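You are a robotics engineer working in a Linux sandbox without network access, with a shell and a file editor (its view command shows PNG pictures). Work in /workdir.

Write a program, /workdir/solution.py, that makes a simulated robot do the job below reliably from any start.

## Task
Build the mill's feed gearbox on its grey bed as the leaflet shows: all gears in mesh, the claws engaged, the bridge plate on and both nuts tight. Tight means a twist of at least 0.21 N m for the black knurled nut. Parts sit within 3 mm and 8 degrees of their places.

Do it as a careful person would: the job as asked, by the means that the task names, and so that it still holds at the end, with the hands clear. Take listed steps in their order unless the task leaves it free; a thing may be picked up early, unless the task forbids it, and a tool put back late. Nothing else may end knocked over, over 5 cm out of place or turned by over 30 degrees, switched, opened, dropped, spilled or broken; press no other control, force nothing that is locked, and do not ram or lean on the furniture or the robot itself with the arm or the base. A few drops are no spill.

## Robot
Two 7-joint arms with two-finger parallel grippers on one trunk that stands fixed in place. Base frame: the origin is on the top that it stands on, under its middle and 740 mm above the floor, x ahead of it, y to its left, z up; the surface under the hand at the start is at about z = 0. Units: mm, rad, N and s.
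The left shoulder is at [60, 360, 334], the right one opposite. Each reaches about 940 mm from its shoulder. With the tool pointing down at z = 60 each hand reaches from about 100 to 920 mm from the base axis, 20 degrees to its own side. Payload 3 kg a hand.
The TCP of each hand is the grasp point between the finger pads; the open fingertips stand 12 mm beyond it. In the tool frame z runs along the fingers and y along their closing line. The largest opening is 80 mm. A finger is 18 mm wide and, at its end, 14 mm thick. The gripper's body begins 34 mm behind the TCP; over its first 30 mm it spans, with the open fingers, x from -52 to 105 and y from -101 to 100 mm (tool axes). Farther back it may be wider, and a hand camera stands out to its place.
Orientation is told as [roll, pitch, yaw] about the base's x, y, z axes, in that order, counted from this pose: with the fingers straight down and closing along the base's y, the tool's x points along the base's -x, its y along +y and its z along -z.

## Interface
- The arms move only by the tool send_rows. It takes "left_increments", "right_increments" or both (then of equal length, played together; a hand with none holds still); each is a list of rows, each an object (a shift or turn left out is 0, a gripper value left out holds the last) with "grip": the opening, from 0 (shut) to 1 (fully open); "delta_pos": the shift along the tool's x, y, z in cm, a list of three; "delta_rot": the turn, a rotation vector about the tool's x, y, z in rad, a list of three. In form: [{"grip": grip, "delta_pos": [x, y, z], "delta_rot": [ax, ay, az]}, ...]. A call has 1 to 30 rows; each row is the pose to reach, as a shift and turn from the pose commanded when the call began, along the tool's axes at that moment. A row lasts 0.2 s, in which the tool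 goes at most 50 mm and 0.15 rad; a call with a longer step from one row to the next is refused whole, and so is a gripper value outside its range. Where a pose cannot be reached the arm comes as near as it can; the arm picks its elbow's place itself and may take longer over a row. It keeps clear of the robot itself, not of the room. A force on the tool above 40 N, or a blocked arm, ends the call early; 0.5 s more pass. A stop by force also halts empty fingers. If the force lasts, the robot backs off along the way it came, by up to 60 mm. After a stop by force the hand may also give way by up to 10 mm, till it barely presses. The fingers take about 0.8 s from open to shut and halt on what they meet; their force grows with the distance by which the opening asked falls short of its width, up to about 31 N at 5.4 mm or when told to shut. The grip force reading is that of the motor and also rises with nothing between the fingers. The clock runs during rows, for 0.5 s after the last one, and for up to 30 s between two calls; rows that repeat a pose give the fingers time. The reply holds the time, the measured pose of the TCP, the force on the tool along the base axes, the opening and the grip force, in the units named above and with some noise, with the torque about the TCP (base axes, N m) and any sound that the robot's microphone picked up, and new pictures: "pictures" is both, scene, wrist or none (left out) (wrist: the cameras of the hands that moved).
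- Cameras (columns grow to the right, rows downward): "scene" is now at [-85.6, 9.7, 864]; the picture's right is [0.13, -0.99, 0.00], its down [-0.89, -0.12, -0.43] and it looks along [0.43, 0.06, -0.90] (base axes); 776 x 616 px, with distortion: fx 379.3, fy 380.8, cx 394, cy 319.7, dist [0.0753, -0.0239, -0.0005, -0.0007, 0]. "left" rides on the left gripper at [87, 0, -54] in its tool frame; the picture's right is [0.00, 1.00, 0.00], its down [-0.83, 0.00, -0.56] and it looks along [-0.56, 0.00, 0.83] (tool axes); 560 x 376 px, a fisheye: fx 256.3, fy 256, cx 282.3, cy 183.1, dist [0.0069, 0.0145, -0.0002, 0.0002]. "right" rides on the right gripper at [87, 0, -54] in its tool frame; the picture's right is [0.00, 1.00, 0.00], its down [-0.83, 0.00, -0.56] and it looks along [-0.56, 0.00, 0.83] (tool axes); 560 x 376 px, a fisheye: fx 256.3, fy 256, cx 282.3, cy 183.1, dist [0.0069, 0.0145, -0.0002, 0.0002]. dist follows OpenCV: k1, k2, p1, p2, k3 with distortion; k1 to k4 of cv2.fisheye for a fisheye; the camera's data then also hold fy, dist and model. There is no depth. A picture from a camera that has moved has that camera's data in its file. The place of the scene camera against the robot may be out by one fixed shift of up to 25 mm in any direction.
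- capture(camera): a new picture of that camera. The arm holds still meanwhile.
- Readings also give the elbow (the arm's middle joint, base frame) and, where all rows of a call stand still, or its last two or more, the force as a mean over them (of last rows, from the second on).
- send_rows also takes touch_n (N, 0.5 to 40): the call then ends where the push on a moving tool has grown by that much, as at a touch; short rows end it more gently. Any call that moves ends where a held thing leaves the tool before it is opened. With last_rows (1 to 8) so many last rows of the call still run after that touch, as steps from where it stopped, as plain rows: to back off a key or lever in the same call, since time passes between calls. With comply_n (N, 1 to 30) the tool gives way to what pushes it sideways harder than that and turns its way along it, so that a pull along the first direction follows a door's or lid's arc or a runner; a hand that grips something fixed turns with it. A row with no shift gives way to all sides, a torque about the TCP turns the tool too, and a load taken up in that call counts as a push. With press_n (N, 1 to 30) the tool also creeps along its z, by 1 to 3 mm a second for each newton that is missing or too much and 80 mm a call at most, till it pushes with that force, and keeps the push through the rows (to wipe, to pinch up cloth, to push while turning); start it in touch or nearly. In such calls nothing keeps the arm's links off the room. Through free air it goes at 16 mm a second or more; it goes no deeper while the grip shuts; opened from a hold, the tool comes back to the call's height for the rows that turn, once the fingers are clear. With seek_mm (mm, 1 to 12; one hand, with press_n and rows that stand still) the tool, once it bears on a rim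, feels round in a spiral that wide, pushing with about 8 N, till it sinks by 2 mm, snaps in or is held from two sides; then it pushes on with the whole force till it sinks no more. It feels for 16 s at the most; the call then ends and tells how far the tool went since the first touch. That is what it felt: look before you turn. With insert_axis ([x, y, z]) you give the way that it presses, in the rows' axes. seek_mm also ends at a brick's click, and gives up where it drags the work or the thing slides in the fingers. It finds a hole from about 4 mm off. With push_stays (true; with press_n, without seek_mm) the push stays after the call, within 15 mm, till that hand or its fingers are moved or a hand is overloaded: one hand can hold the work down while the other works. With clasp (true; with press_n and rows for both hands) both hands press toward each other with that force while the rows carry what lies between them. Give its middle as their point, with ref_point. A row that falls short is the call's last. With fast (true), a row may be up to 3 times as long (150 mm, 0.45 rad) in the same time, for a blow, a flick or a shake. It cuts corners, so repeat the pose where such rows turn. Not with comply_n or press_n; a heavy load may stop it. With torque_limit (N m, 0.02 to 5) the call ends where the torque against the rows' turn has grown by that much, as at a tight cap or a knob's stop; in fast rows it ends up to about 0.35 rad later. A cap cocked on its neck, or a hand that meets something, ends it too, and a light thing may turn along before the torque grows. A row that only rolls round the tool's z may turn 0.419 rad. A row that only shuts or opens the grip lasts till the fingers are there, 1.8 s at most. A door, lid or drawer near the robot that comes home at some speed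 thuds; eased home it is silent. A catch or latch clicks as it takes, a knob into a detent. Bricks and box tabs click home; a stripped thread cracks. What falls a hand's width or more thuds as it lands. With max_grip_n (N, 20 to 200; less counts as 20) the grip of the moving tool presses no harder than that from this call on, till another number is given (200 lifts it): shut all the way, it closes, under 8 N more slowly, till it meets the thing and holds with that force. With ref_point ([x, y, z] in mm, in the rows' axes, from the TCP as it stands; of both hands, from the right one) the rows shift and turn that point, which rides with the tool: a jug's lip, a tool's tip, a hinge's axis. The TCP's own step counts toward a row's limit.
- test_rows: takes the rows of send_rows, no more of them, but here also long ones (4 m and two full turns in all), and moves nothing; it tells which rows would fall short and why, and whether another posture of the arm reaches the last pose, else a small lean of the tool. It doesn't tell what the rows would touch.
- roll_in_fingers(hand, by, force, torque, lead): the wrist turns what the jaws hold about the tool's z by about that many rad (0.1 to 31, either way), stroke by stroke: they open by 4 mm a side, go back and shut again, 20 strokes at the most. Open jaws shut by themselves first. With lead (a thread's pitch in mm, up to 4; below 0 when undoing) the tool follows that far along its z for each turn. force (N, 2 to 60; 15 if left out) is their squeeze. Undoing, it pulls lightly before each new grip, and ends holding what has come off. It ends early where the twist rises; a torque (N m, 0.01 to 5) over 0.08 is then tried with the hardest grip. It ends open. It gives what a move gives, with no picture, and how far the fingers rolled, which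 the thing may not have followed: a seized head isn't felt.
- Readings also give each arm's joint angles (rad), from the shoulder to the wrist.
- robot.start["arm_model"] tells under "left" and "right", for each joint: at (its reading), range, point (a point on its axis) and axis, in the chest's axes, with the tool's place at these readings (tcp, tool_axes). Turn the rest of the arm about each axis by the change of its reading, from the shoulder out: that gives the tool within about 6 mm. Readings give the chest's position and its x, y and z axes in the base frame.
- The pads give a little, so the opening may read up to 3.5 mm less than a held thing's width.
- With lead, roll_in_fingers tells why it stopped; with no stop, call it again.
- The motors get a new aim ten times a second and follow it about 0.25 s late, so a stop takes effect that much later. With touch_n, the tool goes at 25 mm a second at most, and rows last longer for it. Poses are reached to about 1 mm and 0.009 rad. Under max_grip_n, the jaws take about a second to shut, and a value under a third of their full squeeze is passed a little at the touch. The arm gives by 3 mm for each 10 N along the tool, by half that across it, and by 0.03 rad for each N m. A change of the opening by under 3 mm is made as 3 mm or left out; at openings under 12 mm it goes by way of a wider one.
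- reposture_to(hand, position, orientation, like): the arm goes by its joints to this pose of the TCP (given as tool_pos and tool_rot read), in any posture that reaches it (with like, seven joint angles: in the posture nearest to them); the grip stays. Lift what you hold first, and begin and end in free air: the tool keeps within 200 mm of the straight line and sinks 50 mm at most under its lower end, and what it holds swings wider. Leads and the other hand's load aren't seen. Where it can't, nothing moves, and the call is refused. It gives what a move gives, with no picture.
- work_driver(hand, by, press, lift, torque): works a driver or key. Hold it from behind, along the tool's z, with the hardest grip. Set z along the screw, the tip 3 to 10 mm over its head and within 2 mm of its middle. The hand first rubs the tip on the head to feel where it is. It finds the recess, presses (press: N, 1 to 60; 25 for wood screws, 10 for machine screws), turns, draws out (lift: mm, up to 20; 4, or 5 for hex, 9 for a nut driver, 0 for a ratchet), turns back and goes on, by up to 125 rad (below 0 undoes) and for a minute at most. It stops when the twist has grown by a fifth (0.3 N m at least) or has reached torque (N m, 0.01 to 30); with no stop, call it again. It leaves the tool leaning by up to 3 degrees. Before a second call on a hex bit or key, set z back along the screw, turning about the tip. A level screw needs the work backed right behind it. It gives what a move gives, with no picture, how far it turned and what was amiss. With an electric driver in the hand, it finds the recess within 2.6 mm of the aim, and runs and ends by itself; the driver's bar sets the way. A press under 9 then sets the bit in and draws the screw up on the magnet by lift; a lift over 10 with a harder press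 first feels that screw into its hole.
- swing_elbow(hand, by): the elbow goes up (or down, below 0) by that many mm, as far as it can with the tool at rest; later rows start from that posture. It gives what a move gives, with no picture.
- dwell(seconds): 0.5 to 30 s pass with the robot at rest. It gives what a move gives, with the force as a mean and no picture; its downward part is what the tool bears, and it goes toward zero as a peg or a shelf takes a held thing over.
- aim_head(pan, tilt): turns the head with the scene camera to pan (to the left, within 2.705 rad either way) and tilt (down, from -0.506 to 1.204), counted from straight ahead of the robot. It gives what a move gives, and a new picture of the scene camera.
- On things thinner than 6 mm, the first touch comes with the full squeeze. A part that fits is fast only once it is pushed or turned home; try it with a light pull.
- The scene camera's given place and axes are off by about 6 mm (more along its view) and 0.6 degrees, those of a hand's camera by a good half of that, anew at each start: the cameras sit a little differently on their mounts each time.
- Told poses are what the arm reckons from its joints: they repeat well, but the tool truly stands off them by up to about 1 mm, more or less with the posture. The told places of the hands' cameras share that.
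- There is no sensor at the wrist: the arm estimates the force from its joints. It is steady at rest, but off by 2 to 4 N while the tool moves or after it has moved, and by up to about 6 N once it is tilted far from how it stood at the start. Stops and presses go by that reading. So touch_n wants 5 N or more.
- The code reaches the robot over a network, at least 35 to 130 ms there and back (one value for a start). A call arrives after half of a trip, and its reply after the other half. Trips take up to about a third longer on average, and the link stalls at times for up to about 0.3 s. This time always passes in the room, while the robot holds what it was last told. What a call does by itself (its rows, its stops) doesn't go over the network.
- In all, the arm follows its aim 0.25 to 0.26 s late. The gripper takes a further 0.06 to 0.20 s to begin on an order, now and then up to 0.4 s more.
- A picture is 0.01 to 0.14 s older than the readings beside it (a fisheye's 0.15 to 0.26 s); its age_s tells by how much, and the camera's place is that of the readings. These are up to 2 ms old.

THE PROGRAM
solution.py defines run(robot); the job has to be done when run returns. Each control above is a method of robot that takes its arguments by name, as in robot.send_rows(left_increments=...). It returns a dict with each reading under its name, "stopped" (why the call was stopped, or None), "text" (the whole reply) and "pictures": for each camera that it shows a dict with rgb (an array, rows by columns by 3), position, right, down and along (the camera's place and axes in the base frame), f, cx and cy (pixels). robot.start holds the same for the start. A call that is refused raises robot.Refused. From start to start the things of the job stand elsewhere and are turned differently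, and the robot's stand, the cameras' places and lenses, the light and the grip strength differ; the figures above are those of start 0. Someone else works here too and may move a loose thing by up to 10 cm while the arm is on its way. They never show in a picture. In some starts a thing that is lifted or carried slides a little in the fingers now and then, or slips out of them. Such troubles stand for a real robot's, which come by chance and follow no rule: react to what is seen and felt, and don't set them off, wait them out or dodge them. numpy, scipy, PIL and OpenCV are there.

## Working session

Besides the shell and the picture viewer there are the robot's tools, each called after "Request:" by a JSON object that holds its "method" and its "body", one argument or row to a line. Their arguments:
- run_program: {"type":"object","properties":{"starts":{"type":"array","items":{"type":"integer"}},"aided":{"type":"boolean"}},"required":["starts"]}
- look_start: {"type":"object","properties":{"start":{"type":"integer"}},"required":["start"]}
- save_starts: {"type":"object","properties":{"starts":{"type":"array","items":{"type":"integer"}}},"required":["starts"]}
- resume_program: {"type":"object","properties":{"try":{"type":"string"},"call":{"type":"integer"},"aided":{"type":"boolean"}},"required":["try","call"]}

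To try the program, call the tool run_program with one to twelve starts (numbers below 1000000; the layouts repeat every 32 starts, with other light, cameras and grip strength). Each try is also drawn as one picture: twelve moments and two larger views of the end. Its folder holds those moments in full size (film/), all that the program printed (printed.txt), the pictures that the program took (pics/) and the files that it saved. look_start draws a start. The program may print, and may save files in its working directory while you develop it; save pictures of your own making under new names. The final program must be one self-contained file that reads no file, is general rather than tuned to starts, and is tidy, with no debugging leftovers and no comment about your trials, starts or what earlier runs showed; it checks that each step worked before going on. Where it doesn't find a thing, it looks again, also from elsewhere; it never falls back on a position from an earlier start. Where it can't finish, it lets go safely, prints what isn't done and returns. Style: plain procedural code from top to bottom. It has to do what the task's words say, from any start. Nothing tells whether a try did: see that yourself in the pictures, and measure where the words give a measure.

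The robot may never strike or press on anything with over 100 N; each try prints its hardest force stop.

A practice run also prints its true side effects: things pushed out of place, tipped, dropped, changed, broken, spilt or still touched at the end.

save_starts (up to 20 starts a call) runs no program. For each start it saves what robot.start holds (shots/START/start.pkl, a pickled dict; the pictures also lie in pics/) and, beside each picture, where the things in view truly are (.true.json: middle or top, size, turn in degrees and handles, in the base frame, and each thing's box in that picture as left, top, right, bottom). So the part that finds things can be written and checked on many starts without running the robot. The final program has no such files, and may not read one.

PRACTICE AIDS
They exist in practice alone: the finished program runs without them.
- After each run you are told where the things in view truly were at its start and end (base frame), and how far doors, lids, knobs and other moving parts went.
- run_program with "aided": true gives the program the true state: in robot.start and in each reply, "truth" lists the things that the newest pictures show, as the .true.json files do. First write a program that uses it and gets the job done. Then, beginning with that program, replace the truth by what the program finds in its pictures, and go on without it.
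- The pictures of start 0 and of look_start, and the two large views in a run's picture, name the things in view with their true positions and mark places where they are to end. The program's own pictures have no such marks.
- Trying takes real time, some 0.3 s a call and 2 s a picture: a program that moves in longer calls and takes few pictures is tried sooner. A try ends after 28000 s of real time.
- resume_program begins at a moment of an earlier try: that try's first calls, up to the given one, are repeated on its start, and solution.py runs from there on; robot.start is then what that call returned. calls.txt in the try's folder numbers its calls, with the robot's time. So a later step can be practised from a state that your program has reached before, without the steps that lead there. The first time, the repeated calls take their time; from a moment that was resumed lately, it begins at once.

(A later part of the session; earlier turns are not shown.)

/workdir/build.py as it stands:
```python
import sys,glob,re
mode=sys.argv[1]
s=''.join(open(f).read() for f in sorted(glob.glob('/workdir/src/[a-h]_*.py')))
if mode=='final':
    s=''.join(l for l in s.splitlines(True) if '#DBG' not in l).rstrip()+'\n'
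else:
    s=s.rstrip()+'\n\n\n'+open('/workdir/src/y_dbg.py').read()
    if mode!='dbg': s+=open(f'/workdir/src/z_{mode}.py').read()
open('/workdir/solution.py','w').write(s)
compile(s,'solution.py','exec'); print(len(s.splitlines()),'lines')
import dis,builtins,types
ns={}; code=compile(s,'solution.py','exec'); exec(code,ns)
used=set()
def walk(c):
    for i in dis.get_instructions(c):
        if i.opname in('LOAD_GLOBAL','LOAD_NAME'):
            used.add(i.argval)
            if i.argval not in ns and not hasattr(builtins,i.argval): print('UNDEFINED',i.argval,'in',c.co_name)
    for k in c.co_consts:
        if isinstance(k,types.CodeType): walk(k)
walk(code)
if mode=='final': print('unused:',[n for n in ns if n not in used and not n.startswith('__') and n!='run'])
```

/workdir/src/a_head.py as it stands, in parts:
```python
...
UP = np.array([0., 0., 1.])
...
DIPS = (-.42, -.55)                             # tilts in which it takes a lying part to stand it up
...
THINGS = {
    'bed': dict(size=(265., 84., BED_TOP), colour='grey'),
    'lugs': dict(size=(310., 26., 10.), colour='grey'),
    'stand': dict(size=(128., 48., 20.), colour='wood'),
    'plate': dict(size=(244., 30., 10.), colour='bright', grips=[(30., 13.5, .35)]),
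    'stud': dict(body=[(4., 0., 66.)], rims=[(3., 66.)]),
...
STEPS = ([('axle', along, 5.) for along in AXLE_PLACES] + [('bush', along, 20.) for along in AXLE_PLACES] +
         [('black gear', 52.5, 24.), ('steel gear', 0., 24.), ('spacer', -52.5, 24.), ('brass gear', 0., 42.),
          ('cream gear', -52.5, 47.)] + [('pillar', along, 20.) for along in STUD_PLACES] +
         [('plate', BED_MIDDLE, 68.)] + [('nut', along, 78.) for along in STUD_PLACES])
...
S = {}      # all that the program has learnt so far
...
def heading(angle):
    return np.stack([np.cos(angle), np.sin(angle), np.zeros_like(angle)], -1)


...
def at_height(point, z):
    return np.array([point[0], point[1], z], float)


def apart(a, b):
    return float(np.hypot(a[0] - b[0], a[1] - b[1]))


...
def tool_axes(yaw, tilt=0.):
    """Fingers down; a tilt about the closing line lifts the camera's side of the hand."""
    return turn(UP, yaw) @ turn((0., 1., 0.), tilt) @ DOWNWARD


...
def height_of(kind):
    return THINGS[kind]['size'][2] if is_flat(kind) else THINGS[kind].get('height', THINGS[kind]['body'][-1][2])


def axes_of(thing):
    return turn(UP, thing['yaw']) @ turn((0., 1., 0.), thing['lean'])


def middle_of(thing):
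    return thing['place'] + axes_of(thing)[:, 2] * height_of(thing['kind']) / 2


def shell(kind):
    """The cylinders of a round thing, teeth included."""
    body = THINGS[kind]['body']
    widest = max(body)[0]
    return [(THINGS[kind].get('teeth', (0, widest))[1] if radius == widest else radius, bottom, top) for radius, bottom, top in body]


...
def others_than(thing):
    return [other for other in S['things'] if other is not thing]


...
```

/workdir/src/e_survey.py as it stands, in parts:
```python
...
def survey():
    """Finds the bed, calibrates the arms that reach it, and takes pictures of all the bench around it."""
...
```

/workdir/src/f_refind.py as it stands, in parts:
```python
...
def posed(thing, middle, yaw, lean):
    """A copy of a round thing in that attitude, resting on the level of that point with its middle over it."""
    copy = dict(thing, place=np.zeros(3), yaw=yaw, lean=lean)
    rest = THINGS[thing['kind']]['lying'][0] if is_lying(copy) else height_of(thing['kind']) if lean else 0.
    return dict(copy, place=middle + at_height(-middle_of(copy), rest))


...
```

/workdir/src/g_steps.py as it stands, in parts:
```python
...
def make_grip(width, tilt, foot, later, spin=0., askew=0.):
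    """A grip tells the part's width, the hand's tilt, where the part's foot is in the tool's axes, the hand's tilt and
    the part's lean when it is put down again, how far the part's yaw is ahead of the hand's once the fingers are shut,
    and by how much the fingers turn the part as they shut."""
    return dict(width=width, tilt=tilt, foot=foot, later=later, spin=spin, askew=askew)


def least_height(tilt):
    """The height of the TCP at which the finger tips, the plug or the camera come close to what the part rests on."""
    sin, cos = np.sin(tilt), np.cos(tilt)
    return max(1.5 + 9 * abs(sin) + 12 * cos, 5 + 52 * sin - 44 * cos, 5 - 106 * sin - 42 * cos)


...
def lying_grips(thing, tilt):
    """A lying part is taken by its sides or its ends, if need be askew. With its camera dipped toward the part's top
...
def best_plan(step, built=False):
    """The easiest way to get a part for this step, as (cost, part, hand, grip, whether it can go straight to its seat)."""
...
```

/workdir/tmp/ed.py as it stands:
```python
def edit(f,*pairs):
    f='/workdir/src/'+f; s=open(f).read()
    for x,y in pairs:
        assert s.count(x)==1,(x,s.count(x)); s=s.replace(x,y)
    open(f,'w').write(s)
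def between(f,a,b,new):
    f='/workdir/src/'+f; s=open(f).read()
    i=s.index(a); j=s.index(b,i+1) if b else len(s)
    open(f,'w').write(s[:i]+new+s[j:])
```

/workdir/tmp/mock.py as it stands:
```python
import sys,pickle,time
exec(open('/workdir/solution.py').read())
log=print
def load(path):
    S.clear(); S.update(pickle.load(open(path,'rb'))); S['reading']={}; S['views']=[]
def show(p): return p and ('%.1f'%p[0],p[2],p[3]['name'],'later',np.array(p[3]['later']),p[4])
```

```bash
cd /workdir && cat > tmp/e1.py <<'E'
exec(open('/workdir/tmp/ed.py').read())
between('g_steps.py','def lying_grips','def upturned_grips','''def lying_grips(thing, tilt):
    """A part that lies or leans is taken by its sides or its ends, if need be askew. Where the hand can tilt far enough,
    as with its camera dipped toward the part's top, it stands the part up; else it lays it flat elsewhere."""
    shape, lean, length = THINGS[thing['kind']], thing['lean'], height_of(thing['kind'])
    girth, height, _ = max(shape['grips'])
    height, flat = min(height, length - 4), np.pi / 2 - shape['lying'][1]
    sides = [(girth, length, along, way) for along in {height, max(height - 25, length / 2)} for way in (0., np.pi)]
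    ends = [(length, girth, length / 2, way) for way in (-np.pi / 2, np.pi / 2)]
    holds = [(width, along, spin, askew, tilt, flat) for width, across, along, spin in sides + ends * (lean == flat)
             for askew in (0., .3, -.3, .6, -.6) if abs(askew) < .6 * np.arctan2(across, width) and (lean > 1 or not askew)]
    holds += [(girth, height, spin, 0., hand_tilt, 0.) for hand_tilt in (tilt,) + DIPS * (tilt == 0) for spin in (0., np.pi)]
    grips = []
    for width, along, spin, askew, hand_tilt, later_lean in holds:
        line, yaw = axes_of(thing)[:, 2], thing['yaw'] - spin + askew
        axes, later_tilt = tool_axes(yaw, hand_tilt), hand_tilt + np.cos(spin) * (later_lean - lean)
        lift = max(least_height(hand_tilt) - shape['lying'][0] - along * line[2], max(shell(thing['kind']))[0] - 28, 0)
        back = abs(np.sin(spin)) * (12 * np.sin(hand_tilt) + 9 * np.cos(hand_tilt) - 8)
        foot = axes.T @ -(along * line + lift * UP + back * heading(yaw))
        if lift < 11 + 2 * abs(hand_tilt) and -.45 < later_tilt < 1.4 and min(foot[2], foot[2] + length * line @ axes[:, 2]) > -30:
            grips.append(make_grip(width, hand_tilt, foot, (later_tilt, later_lean), spin, askew))
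    return grips


''')
E
python3 tmp/e1.py && python3 build.py dbg && cat > tmp/t.py <<'E'
exec(open('/workdir/tmp/mock.py').read())
load('/workdir/runs/039_start79/step2.state' if 0 else '/workdir/runs/039_start79/survey.state')
ax=[t for t in S['things'] if t['kind']=='axle']
for a in ax[:2]: S['things'].remove(a) if 0 else None
S['things']=[t for t in S['things'] if not any(t is a for a in ax[:2])]
a=ax[2]; print(a['place'])
for yaw in np.arange(6)*1.05:
  for lean in (.45,1.3):
    a.update(place=at_height(a['place'],13.) if lean<1 else np.array([330.,250,5]),yaw=yaw,lean=lean)
    print('%.1f %.2f'%(yaw,lean),show(best_plan(STEPS[0])))
    a['place']=np.array([250.,290,13])
a.update(posed(a,np.array([154.,255,0]),1.09,np.pi/2)); print(show(best_plan(STEPS[0])))
E
python3 tmp/t.py; cat tmp/cov.py | head -40
```

```text
1671 lines
[240.82 292.97   6.  ]
0.0 0.45 ('4.6', 'left', (-0.42, 3.141592653589793, 0.0, 24.0, -2), 'later', array([0.03, 0.  ]), True)
0.0 1.30 None
1.1 0.45 ('10.1', 'left', (-0.55, 3.141592653589793, 0.0, 24.0, 6), 'later', array([-0.1,  0. ]), True)
1.1 1.30 ('14.2', 'left', (0.0, 3.141592653589793, 0.0, 24.0, -61), 'later', array([1.3, 0. ]), True)
2.1 0.45 ('13.2', 'left', (0.55, 3.141592653589793, 0.0, 24.0, -53), 'later', array([1., 0.]), True)
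2.1 1.30 ('31.3', 'right', (0.0, 3.141592653589793, 0.0, 24.0, -61), 'later', array([1.3, 0. ]), True)
3.2 0.45 ('12.8', 'left', (0.55, 3.141592653589793, 0.0, 24.0, -53), 'later', array([1., 0.]), True)
3.2 1.30 ('74.4', 'left', (0.55, 3.141592653589793, -0.6, 24.0, -32), 'later', array([0.28, 1.57]), False)
4.2 0.45 ('19.6', 'left', (0.85, 3.141592653589793, 0.0, 24.0, -61), 'later', array([1.3, 0. ]), True)
4.2 1.30 ('56.8', 'left', (0.0, 0.0, 0.0, 24.0, 37), 'later', array([0.27, 1.57]), False)
5.2 0.45 ('4.6', 'right', (-0.42, 3.141592653589793, 0.0, 24.0, -2), 'later', array([0.03, 0.  ]), True)
5.2 1.30 ('11.7', 'left', (-0.42, 3.141592653589793, 0.0, 24.0, -49), 'later', array([0.88, 0.  ]), True)
None
exec(open('/workdir/tmp/mock.py').read())
import copy,collections
rng=np.random.default_rng(int(sys.argv[2]) if len(sys.argv)>2 else 0)
paths=['033_start33','033_start66','033_start67','032_start68','032_start69','032_start70','032_start71']
res=collections.Counter(); fails=[]
t0=time.time()
for n in range(int(sys.argv[1])):
    p=paths[n%len(paths)]; load('/workdir/runs/%s/survey.state'%p)
    k=rng.choice([2,2,2,5,5,5,6,8,12,12,15,15]); step=STEPS[k]; h=S['hands'][0]
    for kind,along,seat in STEPS[:k]:
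        c=[t for t in S['things'] if t['kind']==kind and t['loose']]; c[rng.integers(len(c))].update(place=on_bed(h,along,seat),loose=False,yaw=S['bed'][h][2])
    c=[t for t in S['things'] if t['kind']==step[0] and t['loose']]; th=c[rng.integers(len(c))]
    for o in c:
        if o is not th: o['loose']=False
    while True:
        mid=at_height(th['place']+rng.normal(0,45,3),0); yaw=rng.uniform(-np.pi,np.pi)
        lean=np.pi if step[0]=='nut' and rng.random()<.5 else np.pi/2-THINGS[step[0]]['lying'][1]
        ly=posed(th,mid,yaw,lean); pts=cloud(ly)
        if any(footprint(o,pts,0.).any() for o in others_than(th)): continue
        if any(np.linalg.norm(pts[:,:2]-c[:2],axis=1).min()<r for c,r in ((shoulder('left'),85),(shoulder('right'),85),(S['chest'],50))): continue
        break
    th.update(ly)
    plan=best_plan(step)
    tag='none' if plan is None else 'direct' if plan[4] else 'stand' if not plan[3]['later'][1] else 'tip' if lean==np.pi and plan[3]['later'][1]<2 else 'relay'
    res[step[0],tag]+=1
    if plan is None:
        near=sorted((KDTree(cloud(o)[:,:2]).query(pts[:,:2])[0].min().round(),o['kind']) for o in others_than(th))[:2]
        print(p,step[0],mid.round(),"yaw %.2f lean %.2f"%(yaw,lean),[(int(a),b) for a,b in near]); pickle.dump((dict(S),k),open("tmp/fail%d.pkl"%n,"wb"))
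print(sorted(res.items())); print('none',sum(v for k,v in res.items() if k[1]=='none'),'of',sum(res.values()),time.time()-t0)
```

```bash
cd /workdir && cat >> tmp/t.py <<'E'
b=min(others_than(a),key=lambda o:apart(o['place'],middle_of(a))); print(b['kind'],b['place'])
S['things']=others_than(b); print(show(best_plan(STEPS[0])))
E
python3 tmp/t.py | tail -2; rm -f tmp/fail*.pkl; timeout 550 python3 tmp/cov.py 160 5
```

```text
bush [134.   255.26   0.  ]
None
032_start68 axle [169. 277.   0.] yaw -2.87 lean 1.57 [(5, 'stand'), (126, 'bush')]
032_start70 axle [179. 287.   0.] yaw 1.55 lean 1.57 [(4, 'stand'), (78, 'bed')]
032_start71 bush [64. 35.  0.] yaw -1.50 lean 1.67 [(53, 'stand'), (101, 'bed')]
033_start67 spacer [326. -37.   0.] yaw -2.66 lean 1.57 [(2, 'bed'), (7, 'steel gear')]
032_start71 bush [158.  22.   0.] yaw 1.30 lean 1.67 [(4, 'bed'), (33, 'lugs')]
032_start68 black gear [  84. -248.    0.] yaw -2.32 lean 1.81 [(5, 'cream gear'), (129, 'bed')]
032_start70 axle [208. 206.   0.] yaw -0.41 lean 1.57 [(3, 'bed'), (6, 'stand')]
032_start71 axle [139. 240.   0.] yaw 1.87 lean 1.57 [(50, 'stand'), (71, 'lugs')]
033_start33 axle [177. 315.   0.] yaw 2.87 lean 1.57 [(37, 'stand'), (137, 'bush')]
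032_start69 bush [321. 195.   0.] yaw -2.48 lean 1.67 [(2, 'stand'), (75, 'lugs')]
[(('axle', 'direct'), 5), (('axle', 'none'), 5), (('axle', 'relay'), 30), (('black gear', 'direct'), 7), (('black gear', 'none'), 1), (('black gear', 'relay'), 9), (('bush', 'direct'), 21), (('bush', 'none'), 3), (('bush', 'relay'), 21), (('nut', 'relay'), 10), (('nut', 'stand'), 9), (('nut', 'tip'), 8), (('pillar', 'direct'), 6), (('pillar', 'relay'), 13), (('spacer', 'none'), 1), (('spacer', 'relay'), 7), (('spacer', 'stand'), 4)]
none 10 of 160 223.8196406364441
```

Request:
{"method": "run_program", "body": {
  "starts": [96,99,100,101,104,105,106,107,108,111,112,113],
  "aided": true
}}

```text
start 96: the program ran to its end; ended at 1298 s after 724 calls; force stops 1, the hardest at 41 N; side effects: none; picture: runs/040_start96/film.png
truly, at the start (base frame, mm): steel axle middle [319.0, 351.0, 44.0], turned -88.0 degrees; flanged bush middle [502.0, 222.0, 24.0], turned -8.0 degrees; steel axle middle [321.0, 311.0, 44.0], turned -88.0 degrees; flanged bush middle [173.0, 123.0, 24.0], turned -66.0 degrees; steel axle middle [322.0, 271.0, 44.0], turned -88.0 degrees; black gear middle [432.0, -227.0, 21.0], turned -122.0 degrees; steel gear middle [469.0, 13.0, 12.0], turned -164.0 degrees; brass gear middle [215.0, -275.0, 12.0], turned 147.0 degrees; short spacer middle [241.0, -96.0, 12.0], turned 103.0 degrees; cream gear middle [357.0, -55.0, 9.0], turned 50.0 degrees; blue pillar middle [417.0, 114.0, 24.0], turned -20.0 degrees; blue pillar middle [375.0, 176.0, 24.0], turned -37.0 degrees; bridge plate middle [503.0, -209.0, 5.0], turned 91.0 degrees; black knurled nut middle [372.0, -221.0, 9.0], turned 86.0 degrees; black knurled nut middle [339.0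, -324.0, 9.0], turned -27.0 degrees; gearbox leaflet middle [631.0, 50.0, 133.0], turned -90.0 degrees
truly, at the end (base frame, mm): steel axle middle [267.0, 5.0, 43.0], turned -101.0 degrees; flanged bush middle [267.0, 58.0, 44.0], turned 73.0 degrees; steel axle middle [267.0, 57.0, 43.0], turned -62.0 degrees; flanged bush middle [267.0, 110.0, 44.0], turned 6.0 degrees; steel axle middle [267.0, 110.0, 43.0], turned -85.0 degrees; flanged bush middle [267.0, 5.0, 44.0], turned 106.0 degrees; black gear middle [267.0, 111.0, 45.0], turned -77.0 degrees; steel gear middle [268.0, 58.0, 36.0], turned 163.0 degrees; brass gear middle [268.0, 57.0, 54.0], turned 160.0 degrees; short spacer middle [267.0, 5.0, 36.0], turned -62.0 degrees; cream gear middle [267.0, 6.0, 56.0], turned -10.0 degrees; blue pillar middle [267.0, -57.0, 44.0], turned -34.0 degrees; blue pillar middle [267.0, 158.0, 44.0], turned -112.0 degrees; bridge plate middle [267.0, 50.0, 72.0], turned -90.0 degrees; black knurled nut middle [267.0, 158.0, 86.0], turned -167.0 degrees; black knurled nut middle [267.0, -57.0, 86.0], turned -173.0 degrees
The gearbox is built.

start 99: the program ran to its end; ended at 1354 s after 725 calls; force stops 0; side effects: none; picture: runs/040_start99/film.png
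truly, at the start (base frame, mm): steel axle middle [277.0, 227.0, 44.0], turned -53.0 degrees; flanged bush middle [445.0, 179.0, 24.0], turned -19.0 degrees; steel axle middle [301.0, 195.0, 44.0], turned -53.0 degrees; flanged bush middle [526.0, 245.0, 24.0], turned 19.0 degrees; steel axle middle [325.0, 163.0, 44.0], turned -53.0 degrees; flanged bush middle [340.0, 352.0, 24.0], turned 47.0 degrees; black gear middle [349.0, -218.0, 21.0], turned 168.0 degrees; steel gear middle [166.0, 33.0, 12.0], turned 47.0 degrees; brass gear middle [393.0, -290.0, 12.0], turned 123.0 degrees; short spacer middle [338.0, -20.0, 12.0], turned -56.0 degrees; cream gear middle [121.0, -145.0, 9.0], turned -121.0 degrees; blue pillar middle [133.0, 203.0, 24.0], turned 66.0 degrees; blue pillar middle [445.0, -192.0, 24.0], turned 85.0 degrees; bridge plate middle [397.0, -26.0, 5.0], turned -85.0 degrees; black knurled nut middle [338.0, -139.0, 9.0], turned 84.0 degrees; black knurled nut middle [344.0, -432.0, 9.0], turned 108.0 degrees
truly, at the end (base frame, mm): steel axle middle [267.0, -42.0, 43.0], turned -78.0 degrees; flanged bush middle [267.0, 10.0, 44.0], turned -37.0 degrees; steel axle middle [267.0, 10.0, 43.0], turned -100.0 degrees; flanged bush middle [267.0, -42.0, 44.0], turned 22.0 degrees; steel axle middle [267.0, -95.0, 43.0], turned -79.0 degrees; flanged bush middle [267.0, -95.0, 44.0], turned 18.0 degrees; black gear middle [266.0, 11.0, 45.0], turned 164.0 degrees; steel gear middle [268.0, -42.0, 36.0], turned 146.0 degrees; brass gear middle [268.0, -42.0, 54.0], turned 164.0 degrees; cream gear middle [267.0, -95.0, 56.0], turned -108.0 degrees; blue pillar middle [267.0, -158.0, 44.0], turned 21.0 degrees; blue pillar middle [267.0, 58.0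, 44.0], turned 130.0 degrees; bridge plate middle [267.0, -50.0, 72.0], turned -90.0 degrees; black knurled nut middle [267.0, 57.0, 86.0], turned 41.0 degrees; black knurled nut middle [267.0, -158.0, 86.0], turned 139.0 degrees; gearbox leaflet middle [625.0, -104.0, 133.0], turned -95.0 degrees
Stopped: the nut does not get tight. Not done: nut.

start 100: the program ran to its end; ended at 1504 s after 853 calls; force stops 0; side effects: none; picture: runs/040_start100/film.png
truly, at the start (base frame, mm): steel axle middle [183.0, 247.0, 44.0], turned -79.0 degrees; flanged bush middle [420.0, 184.0, 24.0], turned 118.0 degrees; steel axle middle [190.0, 207.0, 44.0], turned -79.0 degrees; flanged bush middle [258.0, 154.0, 24.0], turned -72.0 degrees; steel axle middle [198.0, 168.0, 44.0], turned -79.0 degrees; flanged bush middle [431.0, -178.0, 24.0], turned 34.0 degrees; black gear middle [231.0, -307.0, 21.0], turned 16.0 degrees; steel gear middle [324.0, -283.0, 12.0], turned 37.0 degrees; brass gear middle [456.0, -259.0, 12.0], turned -166.0 degrees; short spacer middle [413.0, -434.0, 12.0], turned 166.0 degrees; cream gear middle [78.0, -182.0, 9.0], turned 93.0 degrees; blue pillar middle [433.0, 125.0, 24.0], turned -80.0 degrees; blue pillar middle [492.0, 161.0, 24.0], turned 50.0 degrees; bridge plate middle [340.0, -57.0, 5.0], turned -92.0 degrees; black knurled nut middle [346.0, 176.0, 9.0], turned 113.0 degrees; black knurled nut middle [138.0, -52.0, 9.0], turned -129.0 degrees
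truly, at the end (base frame, mm): steel axle middle [267.0, -95.0, 43.0], turned -79.0 degrees; flanged bush middle [267.0, -94.0, 44.0], turned 73.0 degrees; steel axle middle [267.0, -42.0, 43.0], turned -102.0 degrees; flanged bush middle [267.0, -42.0, 44.0], turned -155.0 degrees; steel axle middle [267.0, 10.0, 43.0], turned -101.0 degrees; flanged bush middle [267.0, 11.0, 44.0], turned 54.0 degrees; black gear middle [267.0, 11.0, 45.0], turned 151.0 degrees; steel gear middle [267.0, -43.0, 36.0], turned 110.0 degrees; brass gear middle [267.0, -42.0, 54.0], turned -147.0 degrees; cream gear middle [267.0, -94.0, 56.0], turned 126.0 degrees; blue pillar middle [267.0, 58.0, 44.0], turned -51.0 degrees; blue pillar middle [267.0, -158.0, 44.0], turned 4.0 degrees; bridge plate middle [267.0, -49.0, 72.0], turned -90.0 degrees; black knurled nut middle [267.0, -157.0, 86.0], turned -153.0 degrees; black knurled nut middle [267.0, 58.0, 86.0], turned -2.0 degrees; locating pin middle [257.0, 810.0, 26.0], turned -90.0 degrees
The gearbox is built.

start 101: the program ran to its end; ended at 675 s after 514 calls; force stops 2, the hardest at 43 N; side effects: none; picture: runs/040_start101/film.png
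truly, at the start (base frame, mm): steel axle middle [291.0, 241.0, 44.0], turned -113.0 degrees; flanged bush middle [504.0, 44.0, 24.0], turned -7.0 degrees; steel axle middle [275.0, 204.0, 44.0], turned -113.0 degrees; flanged bush middle [406.0, 245.0, 24.0], turned 73.0 degrees; steel axle middle [260.0, 167.0, 44.0], turned -113.0 degrees; flanged bush middle [368.0, 381.0, 24.0], turned 87.0 degrees; black gear middle [417.0, -129.0, 21.0], turned -88.0 degrees; steel gear middle [168.0, -223.0, 12.0], turned -153.0 degrees; brass gear middle [196.0, -340.0, 12.0], turned -21.0 degrees; short spacer middle [517.0, -331.0, 12.0], turned -153.0 degrees; cream gear middle [316.0, -363.0, 9.0], turned -74.0 degrees; blue pillar middle [89.0, -22.0, 24.0], turned -93.0 degrees; blue pillar middle [143.0, 197.0, 24.0], turned -84.0 degrees; bridge plate middle [341.0, -51.0, 5.0], turned -89.0 degrees; black knurled nut middle [301.0, -248.0, 9.0], turned -93.0 degrees; black knurled nut middle [184.0, 9.0, 9.0], turned -93.0 degrees
truly, at the end (base frame, mm): steel axle middle [267.0, -42.0, 43.0], turned -134.0 degrees; flanged bush middle [504.0, 44.0, 24.0], turned -7.0 degrees; steel axle middle [260.0, -53.0, 25.0], turned -155.0 degrees; flanged bush middle [406.0, 245.0, 24.0], turned 73.0 degrees; steel axle middle [267.0, 10.0, 43.0], turned -101.0 degrees; flanged bush middle [368.0, 381.0, 24.0], turned 87.0 degrees; black gear middle [417.0, -129.0, 21.0], turned -88.0 degrees; steel gear middle [168.0, -223.0, 12.0], turned -153.0 degrees; brass gear middle [196.0, -340.0, 12.0], turned -21.0 degrees; short spacer middle [517.0, -331.0, 12.0], turned -153.0 degrees; cream gear middle [316.0, -363.0, 9.0], turned -74.0 degrees; blue pillar middle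 [89.0, -22.0, 24.0], turned -93.0 degrees; blue pillar middle [143.0, 197.0, 24.0], turned -84.0 degrees; bridge plate middle [461.0, 158.0, 5.0], turned -120.0 degrees; black knurled nut middle [301.0, -248.0, 9.0], turned -93.0 degrees; black knurled nut middle [184.0, 9.0, 9.0], turned -93.0 degrees
Stopped: the axle was not found again. Not done: axle, bush, bush, bush, black gear, steel gear, spacer, brass gear, cream gear, pillar, pillar, plate, nut, nut.

start 104: the program ran to its end; ended at 1278 s after 767 calls; force stops 0; side effects: none; picture: runs/040_start104/film.png
truly, at the start (base frame, mm): steel axle middle [245.0, 212.0, 44.0], turned -74.0 degrees; flanged bush middle [407.0, 309.0, 24.0], turned 87.0 degrees; steel axle middle [256.0, 173.0, 44.0], turned -74.0 degrees; flanged bush middle [344.0, -40.0, 24.0], turned 12.0 degrees; steel axle middle [267.0, 135.0, 44.0], turned -74.0 degrees; flanged bush middle [348.0, 39.0, 24.0], turned -84.0 degrees; black gear middle [205.0, -295.0, 21.0], turned 140.0 degrees; steel gear middle [468.0, -334.0, 12.0], turned -59.0 degrees; brass gear middle [310.0, -295.0, 12.0], turned 65.0 degrees; short spacer middle [207.0, 12.0, 12.0], turned 64.0 degrees; cream gear middle [443.0, -211.0, 9.0], turned -52.0 degrees; blue pillar middle [111.0, 93.0, 24.0], turned -34.0 degrees; blue pillar middle [426.0, 195.0, 24.0], turned 22.0 degrees; bridge plate middle [429.0, -13.0, 5.0], turned -101.0 degrees; black knurled nut middle [95.0, 9.0, 9.0], turned 117.0 degrees; black knurled nut middle [142.0, -92.0, 9.0], turned 92.0 degrees
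truly, at the end (base frame, mm): steel axle middle [267.0, -95.0, 43.0], turned -134.0 degrees; flanged bush middle [267.0, -95.0, 44.0], turned 41.0 degrees; steel axle middle [267.0, -42.0, 43.0], turned -35.0 degrees; steel axle middle [267.0, 10.0, 43.0], turned -57.0 degrees; black gear middle [266.0, 11.0, 45.0], turned -88.0 degrees; steel gear middle [266.0, -42.0, 36.0], turned 62.0 degrees; brass gear middle [267.0, -42.0, 54.0], turned 46.0 degrees; short spacer middle [267.0, -95.0, 36.0], turned -26.0 degrees; cream gear middle [267.0, -95.0, 56.0], turned -22.0 degrees; blue pillar middle [267.0, 58.0, 44.0], turned -49.0 degrees; blue pillar middle [267.0, -158.0, 44.0], turned -13.0 degrees; bridge plate middle [267.0, -50.0, 72.0], turned -90.0 degrees; black knurled nut middle [95.0, 9.0, 9.0], turned 117.0 degrees; black knurled nut middle [267.0, 58.0, 86.0], turned 78.0 degrees; locating pin middle [257.0, 850.0, 26.0], turned -90.0 degrees; axle stand middle [256.0, 172.0, 10.0], turned -74.0 degrees
Stopped: the nut was not found again. Not done: nut.

start 105: the program ran to its end; ended at 1636 s after 947 calls; force stops 0; side effects: none; picture: runs/040_start105/film.png
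truly, at the start (base frame, mm): steel axle middle [228.0, 281.0, 44.0], turned -105.0 degrees; flanged bush middle [110.0, 211.0, 24.0], turned 157.0 degrees; steel axle middle [218.0, 242.0, 44.0], turned -105.0 degrees; flanged bush middle [384.0, 292.0, 24.0], turned 147.0 degrees; steel axle middle [207.0, 204.0, 44.0], turned -105.0 degrees; flanged bush middle [364.0, 378.0, 24.0], turned 77.0 degrees; black gear middle [191.0, 102.0, 21.0], turned -172.0 degrees; steel gear middle [330.0, -199.0, 12.0], turned 98.0 degrees; brass gear middle [128.0, -217.0, 12.0], turned -163.0 degrees; short spacer middle [179.0, -45.0, 12.0], turned -112.0 degrees; cream gear middle [462.0, -221.0, 9.0], turned 5.0 degrees; blue pillar middle [541.0, 319.0, 24.0], turned 75.0 degrees; blue pillar middle [359.0, -77.0, 24.0], turned -32.0 degrees; bridge plate middle [460.0, 0.0, 5.0], turned -107.0 degrees; black knurled nut middle [364.0, 123.0, 9.0], turned -170.0 degrees; black knurled nut middle [360.0, 208.0, 9.0], turned -118.0 degrees
truly, at the end (base frame, mm): flanged bush middle [267.0, 110.0, 44.0], turned 162.0 degrees; black gear middle [267.0, 111.0, 45.0], turned -80.0 degrees; steel gear middle [267.0, 57.0, 36.0], turned 161.0 degrees; brass gear middle [267.0, 58.0, 54.0], turned 142.0 degrees; short spacer middle [267.0, 5.0, 36.0], turned 169.0 degrees; cream gear middle [268.0, 4.0, 56.0], turned 32.0 degrees; blue pillar middle [267.0, -57.0, 44.0], turned -9.0 degrees; blue pillar middle [267.0, 158.0, 44.0], turned -91.0 degrees; bridge plate middle [267.0, 50.0, 72.0], turned -90.0 degrees; black knurled nut middle [267.0, 157.0, 86.0], turned -163.0 degrees; black knurled nut middle [267.0, -58.0, 86.0], turned 3.0 degrees; axle stand middle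 [218.0, 242.0, 10.0], turned -105.0 degrees; gearbox leaflet middle [643.0, 26.0, 133.0], turned -91.0 degrees; graduated dial middle [252.0, -400.0, 10.0], turned -90.0 degrees
The gearbox is built.

start 106: the program ran to its end; ended at 1155 s after 633 calls; force stops 0; side effects: none; picture: runs/040_start106/film.png
truly, at the start (base frame, mm): steel axle middle [267.0, 214.0, 44.0], turned -113.0 degrees; flanged bush middle [336.0, -23.0, 24.0], turned -61.0 degrees; steel axle middle [251.0, 178.0, 44.0], turned -113.0 degrees; flanged bush middle [168.0, 132.0, 24.0], turned 55.0 degrees; steel axle middle [235.0, 141.0, 44.0], turned -113.0 degrees; flanged bush middle [391.0, 185.0, 24.0], turned -151.0 degrees; black gear middle [115.0, -57.0, 21.0], turned -157.0 degrees; steel gear middle [295.0, -242.0, 12.0], turned -107.0 degrees; brass gear middle [478.0, -137.0, 12.0], turned 172.0 degrees; short spacer middle [407.0, -340.0, 12.0], turned -166.0 degrees; cream gear middle [442.0, -253.0, 9.0], turned -39.0 degrees; blue pillar middle [95.0, 53.0, 24.0], turned 177.0 degrees; blue pillar middle [442.0, 184.0, 24.0], turned 101.0 degrees; bridge plate middle [402.0, -21.0, 5.0], turned -87.0 degrees; black knurled nut middle [419.0, 271.0, 9.0], turned 97.0 degrees; black knurled nut middle [481.0, -27.0, 9.0], turned -78.0 degrees
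truly, at the end (base frame, mm): steel axle middle [267.0, -95.0, 43.0], turned -145.0 degrees; flanged bush middle [267.0, -43.0, 44.0], turned -161.0 degrees; flanged bush middle [267.0, 10.0, 44.0], turned -18.0 degrees; black gear middle [267.0, 10.0, 45.0], turned -62.0 degrees; steel gear middle [267.0, -43.0, 36.0], turned -116.0 degrees; brass gear middle [268.0, -43.0, 54.0], turned -112.0 degrees; short spacer middle [267.0, -94.0, 36.0], turned -136.0 degrees; cream gear middle [267.0, -94.0, 56.0], turned 6.0 degrees; blue pillar middle [267.0, 57.0, 44.0], turned -123.0 degrees; blue pillar middle [267.0, -158.0, 44.0], turned 41.0 degrees; bridge plate middle [267.0, -50.0, 72.0], turned -90.0 degrees; black knurled nut middle [267.0, -157.0, 86.0], turned 118.0 degrees; black knurled nut middle [267.0, 58.0, 86.0], turned 59.0 degrees; locating pin middle [257.0, 810.0, 26.0], turned -90.0 degrees; locating pin stand middle [257.0, 870.0, 10.0], turned -90.0 degrees; gearbox leaflet middle [627.0, -32.0, 133.0], turned -88.0 degrees
The gearbox is built.

start 107: the program ran to its end; ended at 1160 s after 620 calls; force stops 0; side effects: none; picture: runs/040_start107/film.png
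truly, at the start (base frame, mm): steel axle middle [229.0, 268.0, 44.0], turned -93.0 degrees; black gear middle [402.0, -66.0, 21.0], turned -20.0 degrees; steel gear middle [315.0, -170.0, 12.0], turned 32.0 degrees; brass gear middle [140.0, -157.0, 12.0], turned -172.0 degrees; short spacer middle [211.0, -161.0, 12.0], turned -38.0 degrees; cream gear middle [461.0, -216.0, 9.0], turned -66.0 degrees; blue pillar middle [311.0, 308.0, 24.0], turned -9.0 degrees; blue pillar middle [321.0, -45.0, 24.0], turned 158.0 degrees; bridge plate middle [375.0, 117.0, 5.0], turned -98.0 degrees; black knurled nut middle [297.0, 247.0, 9.0], turned -130.0 degrees; black knurled nut middle [439.0, 138.0, 9.0], turned 88.0 degrees; gearbox leaflet middle [587.0, 173.0, 133.0], turned -96.0 degrees; axle stand middle [231.0, 308.0, 10.0], turned -93.0 degrees
truly, at the end (base frame, mm): steel axle middle [267.0, 5.0, 43.0], turned -78.0 degrees; steel axle middle [267.0, 57.0, 43.0], turned -101.0 degrees; steel axle middle [267.0, 110.0, 43.0], turned -147.0 degrees; black gear middle [267.0, 111.0, 45.0], turned -9.0 degrees; steel gear middle [267.0, 57.0, 36.0], turned 90.0 degrees; brass gear middle [267.0, 57.0, 54.0], turned -155.0 degrees; cream gear middle [268.0, 6.0, 56.0], turned -36.0 degrees; blue pillar middle [267.0, 157.0, 44.0], turned -8.0 degrees; blue pillar middle [267.0, -58.0, 44.0], turned -97.0 degrees; bridge plate middle [267.0, 50.0, 72.0], turned -90.0 degrees; black knurled nut middle [267.0, 158.0, 86.0], turned 17.0 degrees; black knurled nut middle [267.0, -57.0, 86.0], turned -106.0 degrees; bridge clamp middle [237.0, 815.0, 10.0], turned -85.0 degrees; bridge clamp middle [237.0, 730.0, 10.0], turned -94.0 degrees; locating pin stand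 middle [257.0, 970.0, 10.0], turned -90.0 degrees; gearbox leaflet middle [587.0, 173.0, 133.0], turned -96.0 degrees
The gearbox is built.

start 108: the program ran to its end; ended at 497 s after 322 calls; force stops 0; side effects: none; picture: runs/040_start108/film.png
truly, at the start (base frame, mm): steel axle middle [263.0, 579.0, 44.0], turned -104.0 degrees; flanged bush middle [93.0, 543.0, 24.0], turned -107.0 degrees; steel axle middle [253.0, 540.0, 44.0], turned -104.0 degrees; flanged bush middle [458.0, 340.0, 24.0], turned 85.0 degrees; steel axle middle [243.0, 501.0, 44.0], turned -104.0 degrees; flanged bush middle [348.0, 641.0, 24.0], turned 150.0 degrees; black gear middle [397.0, -75.0, 21.0], turned -34.0 degrees; steel gear middle [276.0, 10.0, 12.0], turned 14.0 degrees; short spacer middle [184.0, 290.0, 12.0], turned 140.0 degrees; cream gear middle [388.0, 18.0, 9.0], turned 17.0 degrees; blue pillar middle [214.0, 377.0, 24.0], turned 112.0 degrees; blue pillar middle [341.0, 460.0, 24.0], turned 9.0 degrees; bridge plate middle [392.0, 287.0, 5.0], turned 91.0 degrees; black knurled nut middle [432.0, 485.0, 9.0], turned -70.0 degrees; black knurled nut middle [177.0, 60.0, 9.0], turned 3.0 degrees; gearbox leaflet middle [607.0, 188.0, 133.0], turned -91.0 degrees
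truly, at the end (base frame, mm): steel axle middle [267.0, 310.0, 43.0], turned 150.0 degrees; flanged bush middle [267.0, 205.0, 44.0], turned 178.0 degrees; steel axle middle [267.0, 257.0, 43.0], turned 169.0 degrees; flanged bush middle [266.0, 310.0, 44.0], turned -81.0 degrees; steel axle middle [267.0, 205.0, 43.0], turned -147.0 degrees; flanged bush middle [266.0, 257.0, 44.0], turned 120.0 degrees; black gear middle [266.0, 310.0, 45.0], turned 34.0 degrees; steel gear middle [266.0, 257.0, 36.0], turned 29.0 degrees; brass gear middle [44.0, 106.0, 12.0], turned 71.0 degrees; short spacer middle [184.0, 290.0, 12.0], turned 140.0 degrees; cream gear middle [388.0, 18.0, 9.0], turned 17.0 degrees; blue pillar middle [214.0, 377.0, 24.0], turned 112.0 degrees; blue pillar middle [341.0, 460.0, 24.0], turned 9.0 degrees; bridge plate middle [392.0, 287.0, 5.0], turned 91.0 degrees; black knurled nut middle [432.0, 485.0, 9.0], turned -70.0 degrees; black knurled nut middle [177.0, 60.0, 9.0], turned 3.0 degrees
Stopped: no way to take the spacer. Not done: spacer, brass gear, cream gear, pillar, pillar, plate, nut, nut.

start 111: the program ran to its end; ended at 532 s after 397 calls; force stops 0; side effects: none; picture: runs/040_start111/film.png
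truly, at the start (base frame, mm): steel axle middle [239.0, 295.0, 44.0], turned -95.0 degrees; flanged bush middle [302.0, 293.0, 24.0], turned -47.0 degrees; steel axle middle [235.0, 255.0, 44.0], turned -95.0 degrees; flanged bush middle [135.0, 255.0, 24.0], turned 64.0 degrees; steel axle middle [232.0, 215.0, 44.0], turned -95.0 degrees; flanged bush middle [387.0, 371.0, 24.0], turned 110.0 degrees; black gear middle [475.0, 5.0, 21.0], turned -35.0 degrees; steel gear middle [173.0, 91.0, 12.0], turned 105.0 degrees; brass gear middle [267.0, -366.0, 12.0], turned 134.0 degrees; short spacer middle [422.0, -79.0, 12.0], turned 14.0 degrees; cream gear middle [159.0, -172.0, 9.0], turned -44.0 degrees; blue pillar middle [462.0, 169.0, 24.0], turned 149.0 degrees; blue pillar middle [406.0, 35.0, 24.0], turned 57.0 degrees; bridge plate middle [470.0, 251.0, 5.0], turned 0.0 degrees; black knurled nut middle [402.0, 146.0, 9.0], turned 157.0 degrees; black knurled nut middle [392.0, -173.0, 9.0], turned -139.0 degrees
truly, at the end (base frame, mm): steel axle middle [267.0, -45.0, 43.0], turned -125.0 degrees; flanged bush middle [267.0, 60.0, 44.0], turned -136.0 degrees; steel axle middle [267.0, 8.0, 43.0], turned -141.0 degrees; flanged bush middle [135.0, 255.0, 24.0], turned 64.0 degrees; steel axle middle [267.0, 60.0, 43.0], turned -110.0 degrees; flanged bush middle [267.0, 8.0, 44.0], turned -24.0 degrees; black gear middle [475.0, 5.0, 21.0], turned -35.0 degrees; steel gear middle [173.0, 91.0, 12.0], turned 105.0 degrees; brass gear middle [267.0, -366.0, 12.0], turned 134.0 degrees; short spacer middle [422.0, -79.0, 12.0], turned 14.0 degrees; cream gear middle [159.0, -172.0, 9.0], turned -44.0 degrees; blue pillar middle [462.0, 169.0, 24.0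], turned 149.0 degrees; blue pillar middle [406.0, 35.0, 24.0], turned 57.0 degrees; bridge plate middle [470.0, 251.0, 5.0], turned 0.0 degrees; black knurled nut middle [402.0, 146.0, 9.0], turned 157.0 degrees; black knurled nut middle [392.0, -173.0, 9.0], turned -139.0 degrees
Stopped: the bush could not be set in. Not done: bush, black gear, steel gear, spacer, brass gear, cream gear, pillar, pillar, plate, nut, nut.

start 112: the program ran to its end; ended at 1502 s after 880 calls; force stops 0; side effects: none; picture: runs/040_start112/film.png
truly, at the start (base frame, mm): steel axle middle [245.0, 340.0, 44.0], turned -90.0 degrees; flanged bush middle [176.0, 18.0, 24.0], turned -101.0 degrees; steel axle middle [245.0, 300.0, 44.0], turned -90.0 degrees; flanged bush middle [119.0, 185.0, 24.0], turned 36.0 degrees; steel axle middle [245.0, 260.0, 44.0], turned -90.0 degrees; flanged bush middle [387.0, 385.0, 24.0], turned -11.0 degrees; black gear middle [99.0, -133.0, 21.0], turned 104.0 degrees; steel gear middle [176.0, -230.0, 12.0], turned 22.0 degrees; brass gear middle [375.0, -169.0, 12.0], turned 57.0 degrees; short spacer middle [464.0, -62.0, 12.0], turned -118.0 degrees; cream gear middle [341.0, -278.0, 9.0], turned -25.0 degrees; blue pillar middle [335.0, 383.0, 24.0], turned 178.0 degrees; blue pillar middle [328.0, -22.0, 24.0], turned -124.0 degrees; bridge plate middle [389.0, 11.0, 5.0], turned -82.0 degrees; black knurled nut middle [394.0, 297.0, 9.0], turned 98.0 degrees; black knurled nut middle [455.0, 231.0, 9.0], turned 37.0 degrees
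truly, at the end (base frame, mm): steel axle middle [267.0, 5.0, 43.0], turned 147.0 degrees; steel axle middle [267.0, 58.0, 43.0], turned -168.0 degrees; steel axle middle [267.0, 110.0, 43.0], turned -134.0 degrees; black gear middle [267.0, 111.0, 45.0], turned 100.0 degrees; steel gear middle [268.0, 58.0, 36.0], turned -157.0 degrees; brass gear middle [267.0, 58.0, 54.0], turned 99.0 degrees; cream gear middle [268.0, 5.0, 56.0], turned 4.0 degrees; blue pillar middle [267.0, -58.0, 44.0], turned 118.0 degrees; blue pillar middle [267.0, 158.0, 44.0], turned 146.0 degrees; bridge plate middle [267.0, 50.0, 72.0], turned -90.0 degrees; black knurled nut middle [267.0, 158.0, 86.0], turned 158.0 degrees; black knurled nut middle [267.0, -57.0, 86.0], turned 171.0 degrees; locating pin middle [257.0, 910.0, 26.0], turned -90.0 degrees; bridge clamp middle [237.0, 815.0, 10.0], turned -85.0 degrees; locating pin middle [257.0, 950.0, 26.0], turned -90.0 degrees; locating pin middle [257.0, 990.0, 26.0], turned -90.0 degrees
The gearbox is built.

start 113: the program ran to its end; ended at 960 s after 599 calls; force stops 0; side effects: none; picture: runs/040_start113/film.png
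truly, at the start (base frame, mm): steel axle middle [240.0, 113.0, 44.0], turned -84.0 degrees; flanged bush middle [82.0, 132.0, 24.0], turned 71.0 degrees; steel axle middle [244.0, 73.0, 44.0], turned -84.0 degrees; flanged bush middle [196.0, -142.0, 24.0], turned 113.0 degrees; steel axle middle [248.0, 33.0, 44.0], turned -84.0 degrees; flanged bush middle [353.0, -1.0, 24.0], turned -177.0 degrees; black gear middle [470.0, -368.0, 21.0], turned -22.0 degrees; steel gear middle [161.0, -464.0, 12.0], turned 169.0 degrees; brass gear middle [303.0, -514.0, 12.0], turned 49.0 degrees; short spacer middle [367.0, -445.0, 12.0], turned 64.0 degrees; cream gear middle [250.0, -362.0, 9.0], turned 89.0 degrees; blue pillar middle [129.0, -12.0, 24.0], turned -93.0 degrees; blue pillar middle [180.0, -57.0, 24.0], turned -40.0 degrees; bridge plate middle [354.0, -166.0, 5.0], turned -91.0 degrees; black knurled nut middle [426.0, 73.0, 9.0], turned 89.0 degrees; black knurled nut middle [470.0, -44.0, 9.0], turned 128.0 degrees
truly, at the end (base frame, mm): flanged bush middle [267.0, -142.0, 44.0], turned 43.0 degrees; flanged bush middle [267.0, -89.0, 44.0], turned -161.0 degrees; black gear middle [267.0, -89.0, 45.0], turned 8.0 degrees; steel gear middle [267.0, -142.0, 36.0], turned -100.0 degrees; brass gear middle [267.0, -142.0, 54.0], turned 141.0 degrees; short spacer middle [267.0, -195.0, 36.0], turned 139.0 degrees; cream gear middle [267.0, -196.0, 56.0], turned 29.0 degrees; blue pillar middle [267.0, -42.0, 44.0], turned 178.0 degrees; blue pillar middle [267.0, -258.0, 44.0], turned -130.0 degrees; bridge plate middle [267.0, -150.0, 73.0], turned -90.0 degrees; black knurled nut middle [267.0, -42.0, 91.0], turned -179.0 degrees; black knurled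 nut middle [470.0, -44.0, 9.0], turned 128.0 degrees; axle stand middle [244.0, 74.0, 10.0], turned -84.0 degrees; gearbox leaflet middle [618.0, -99.0, 133.0], turned -89.0 degrees; black collar middle [242.0, -690.0, 6.0], turned -90.0 degrees
Stopped: the nut does not get tight. Not done: nut, nut.
```

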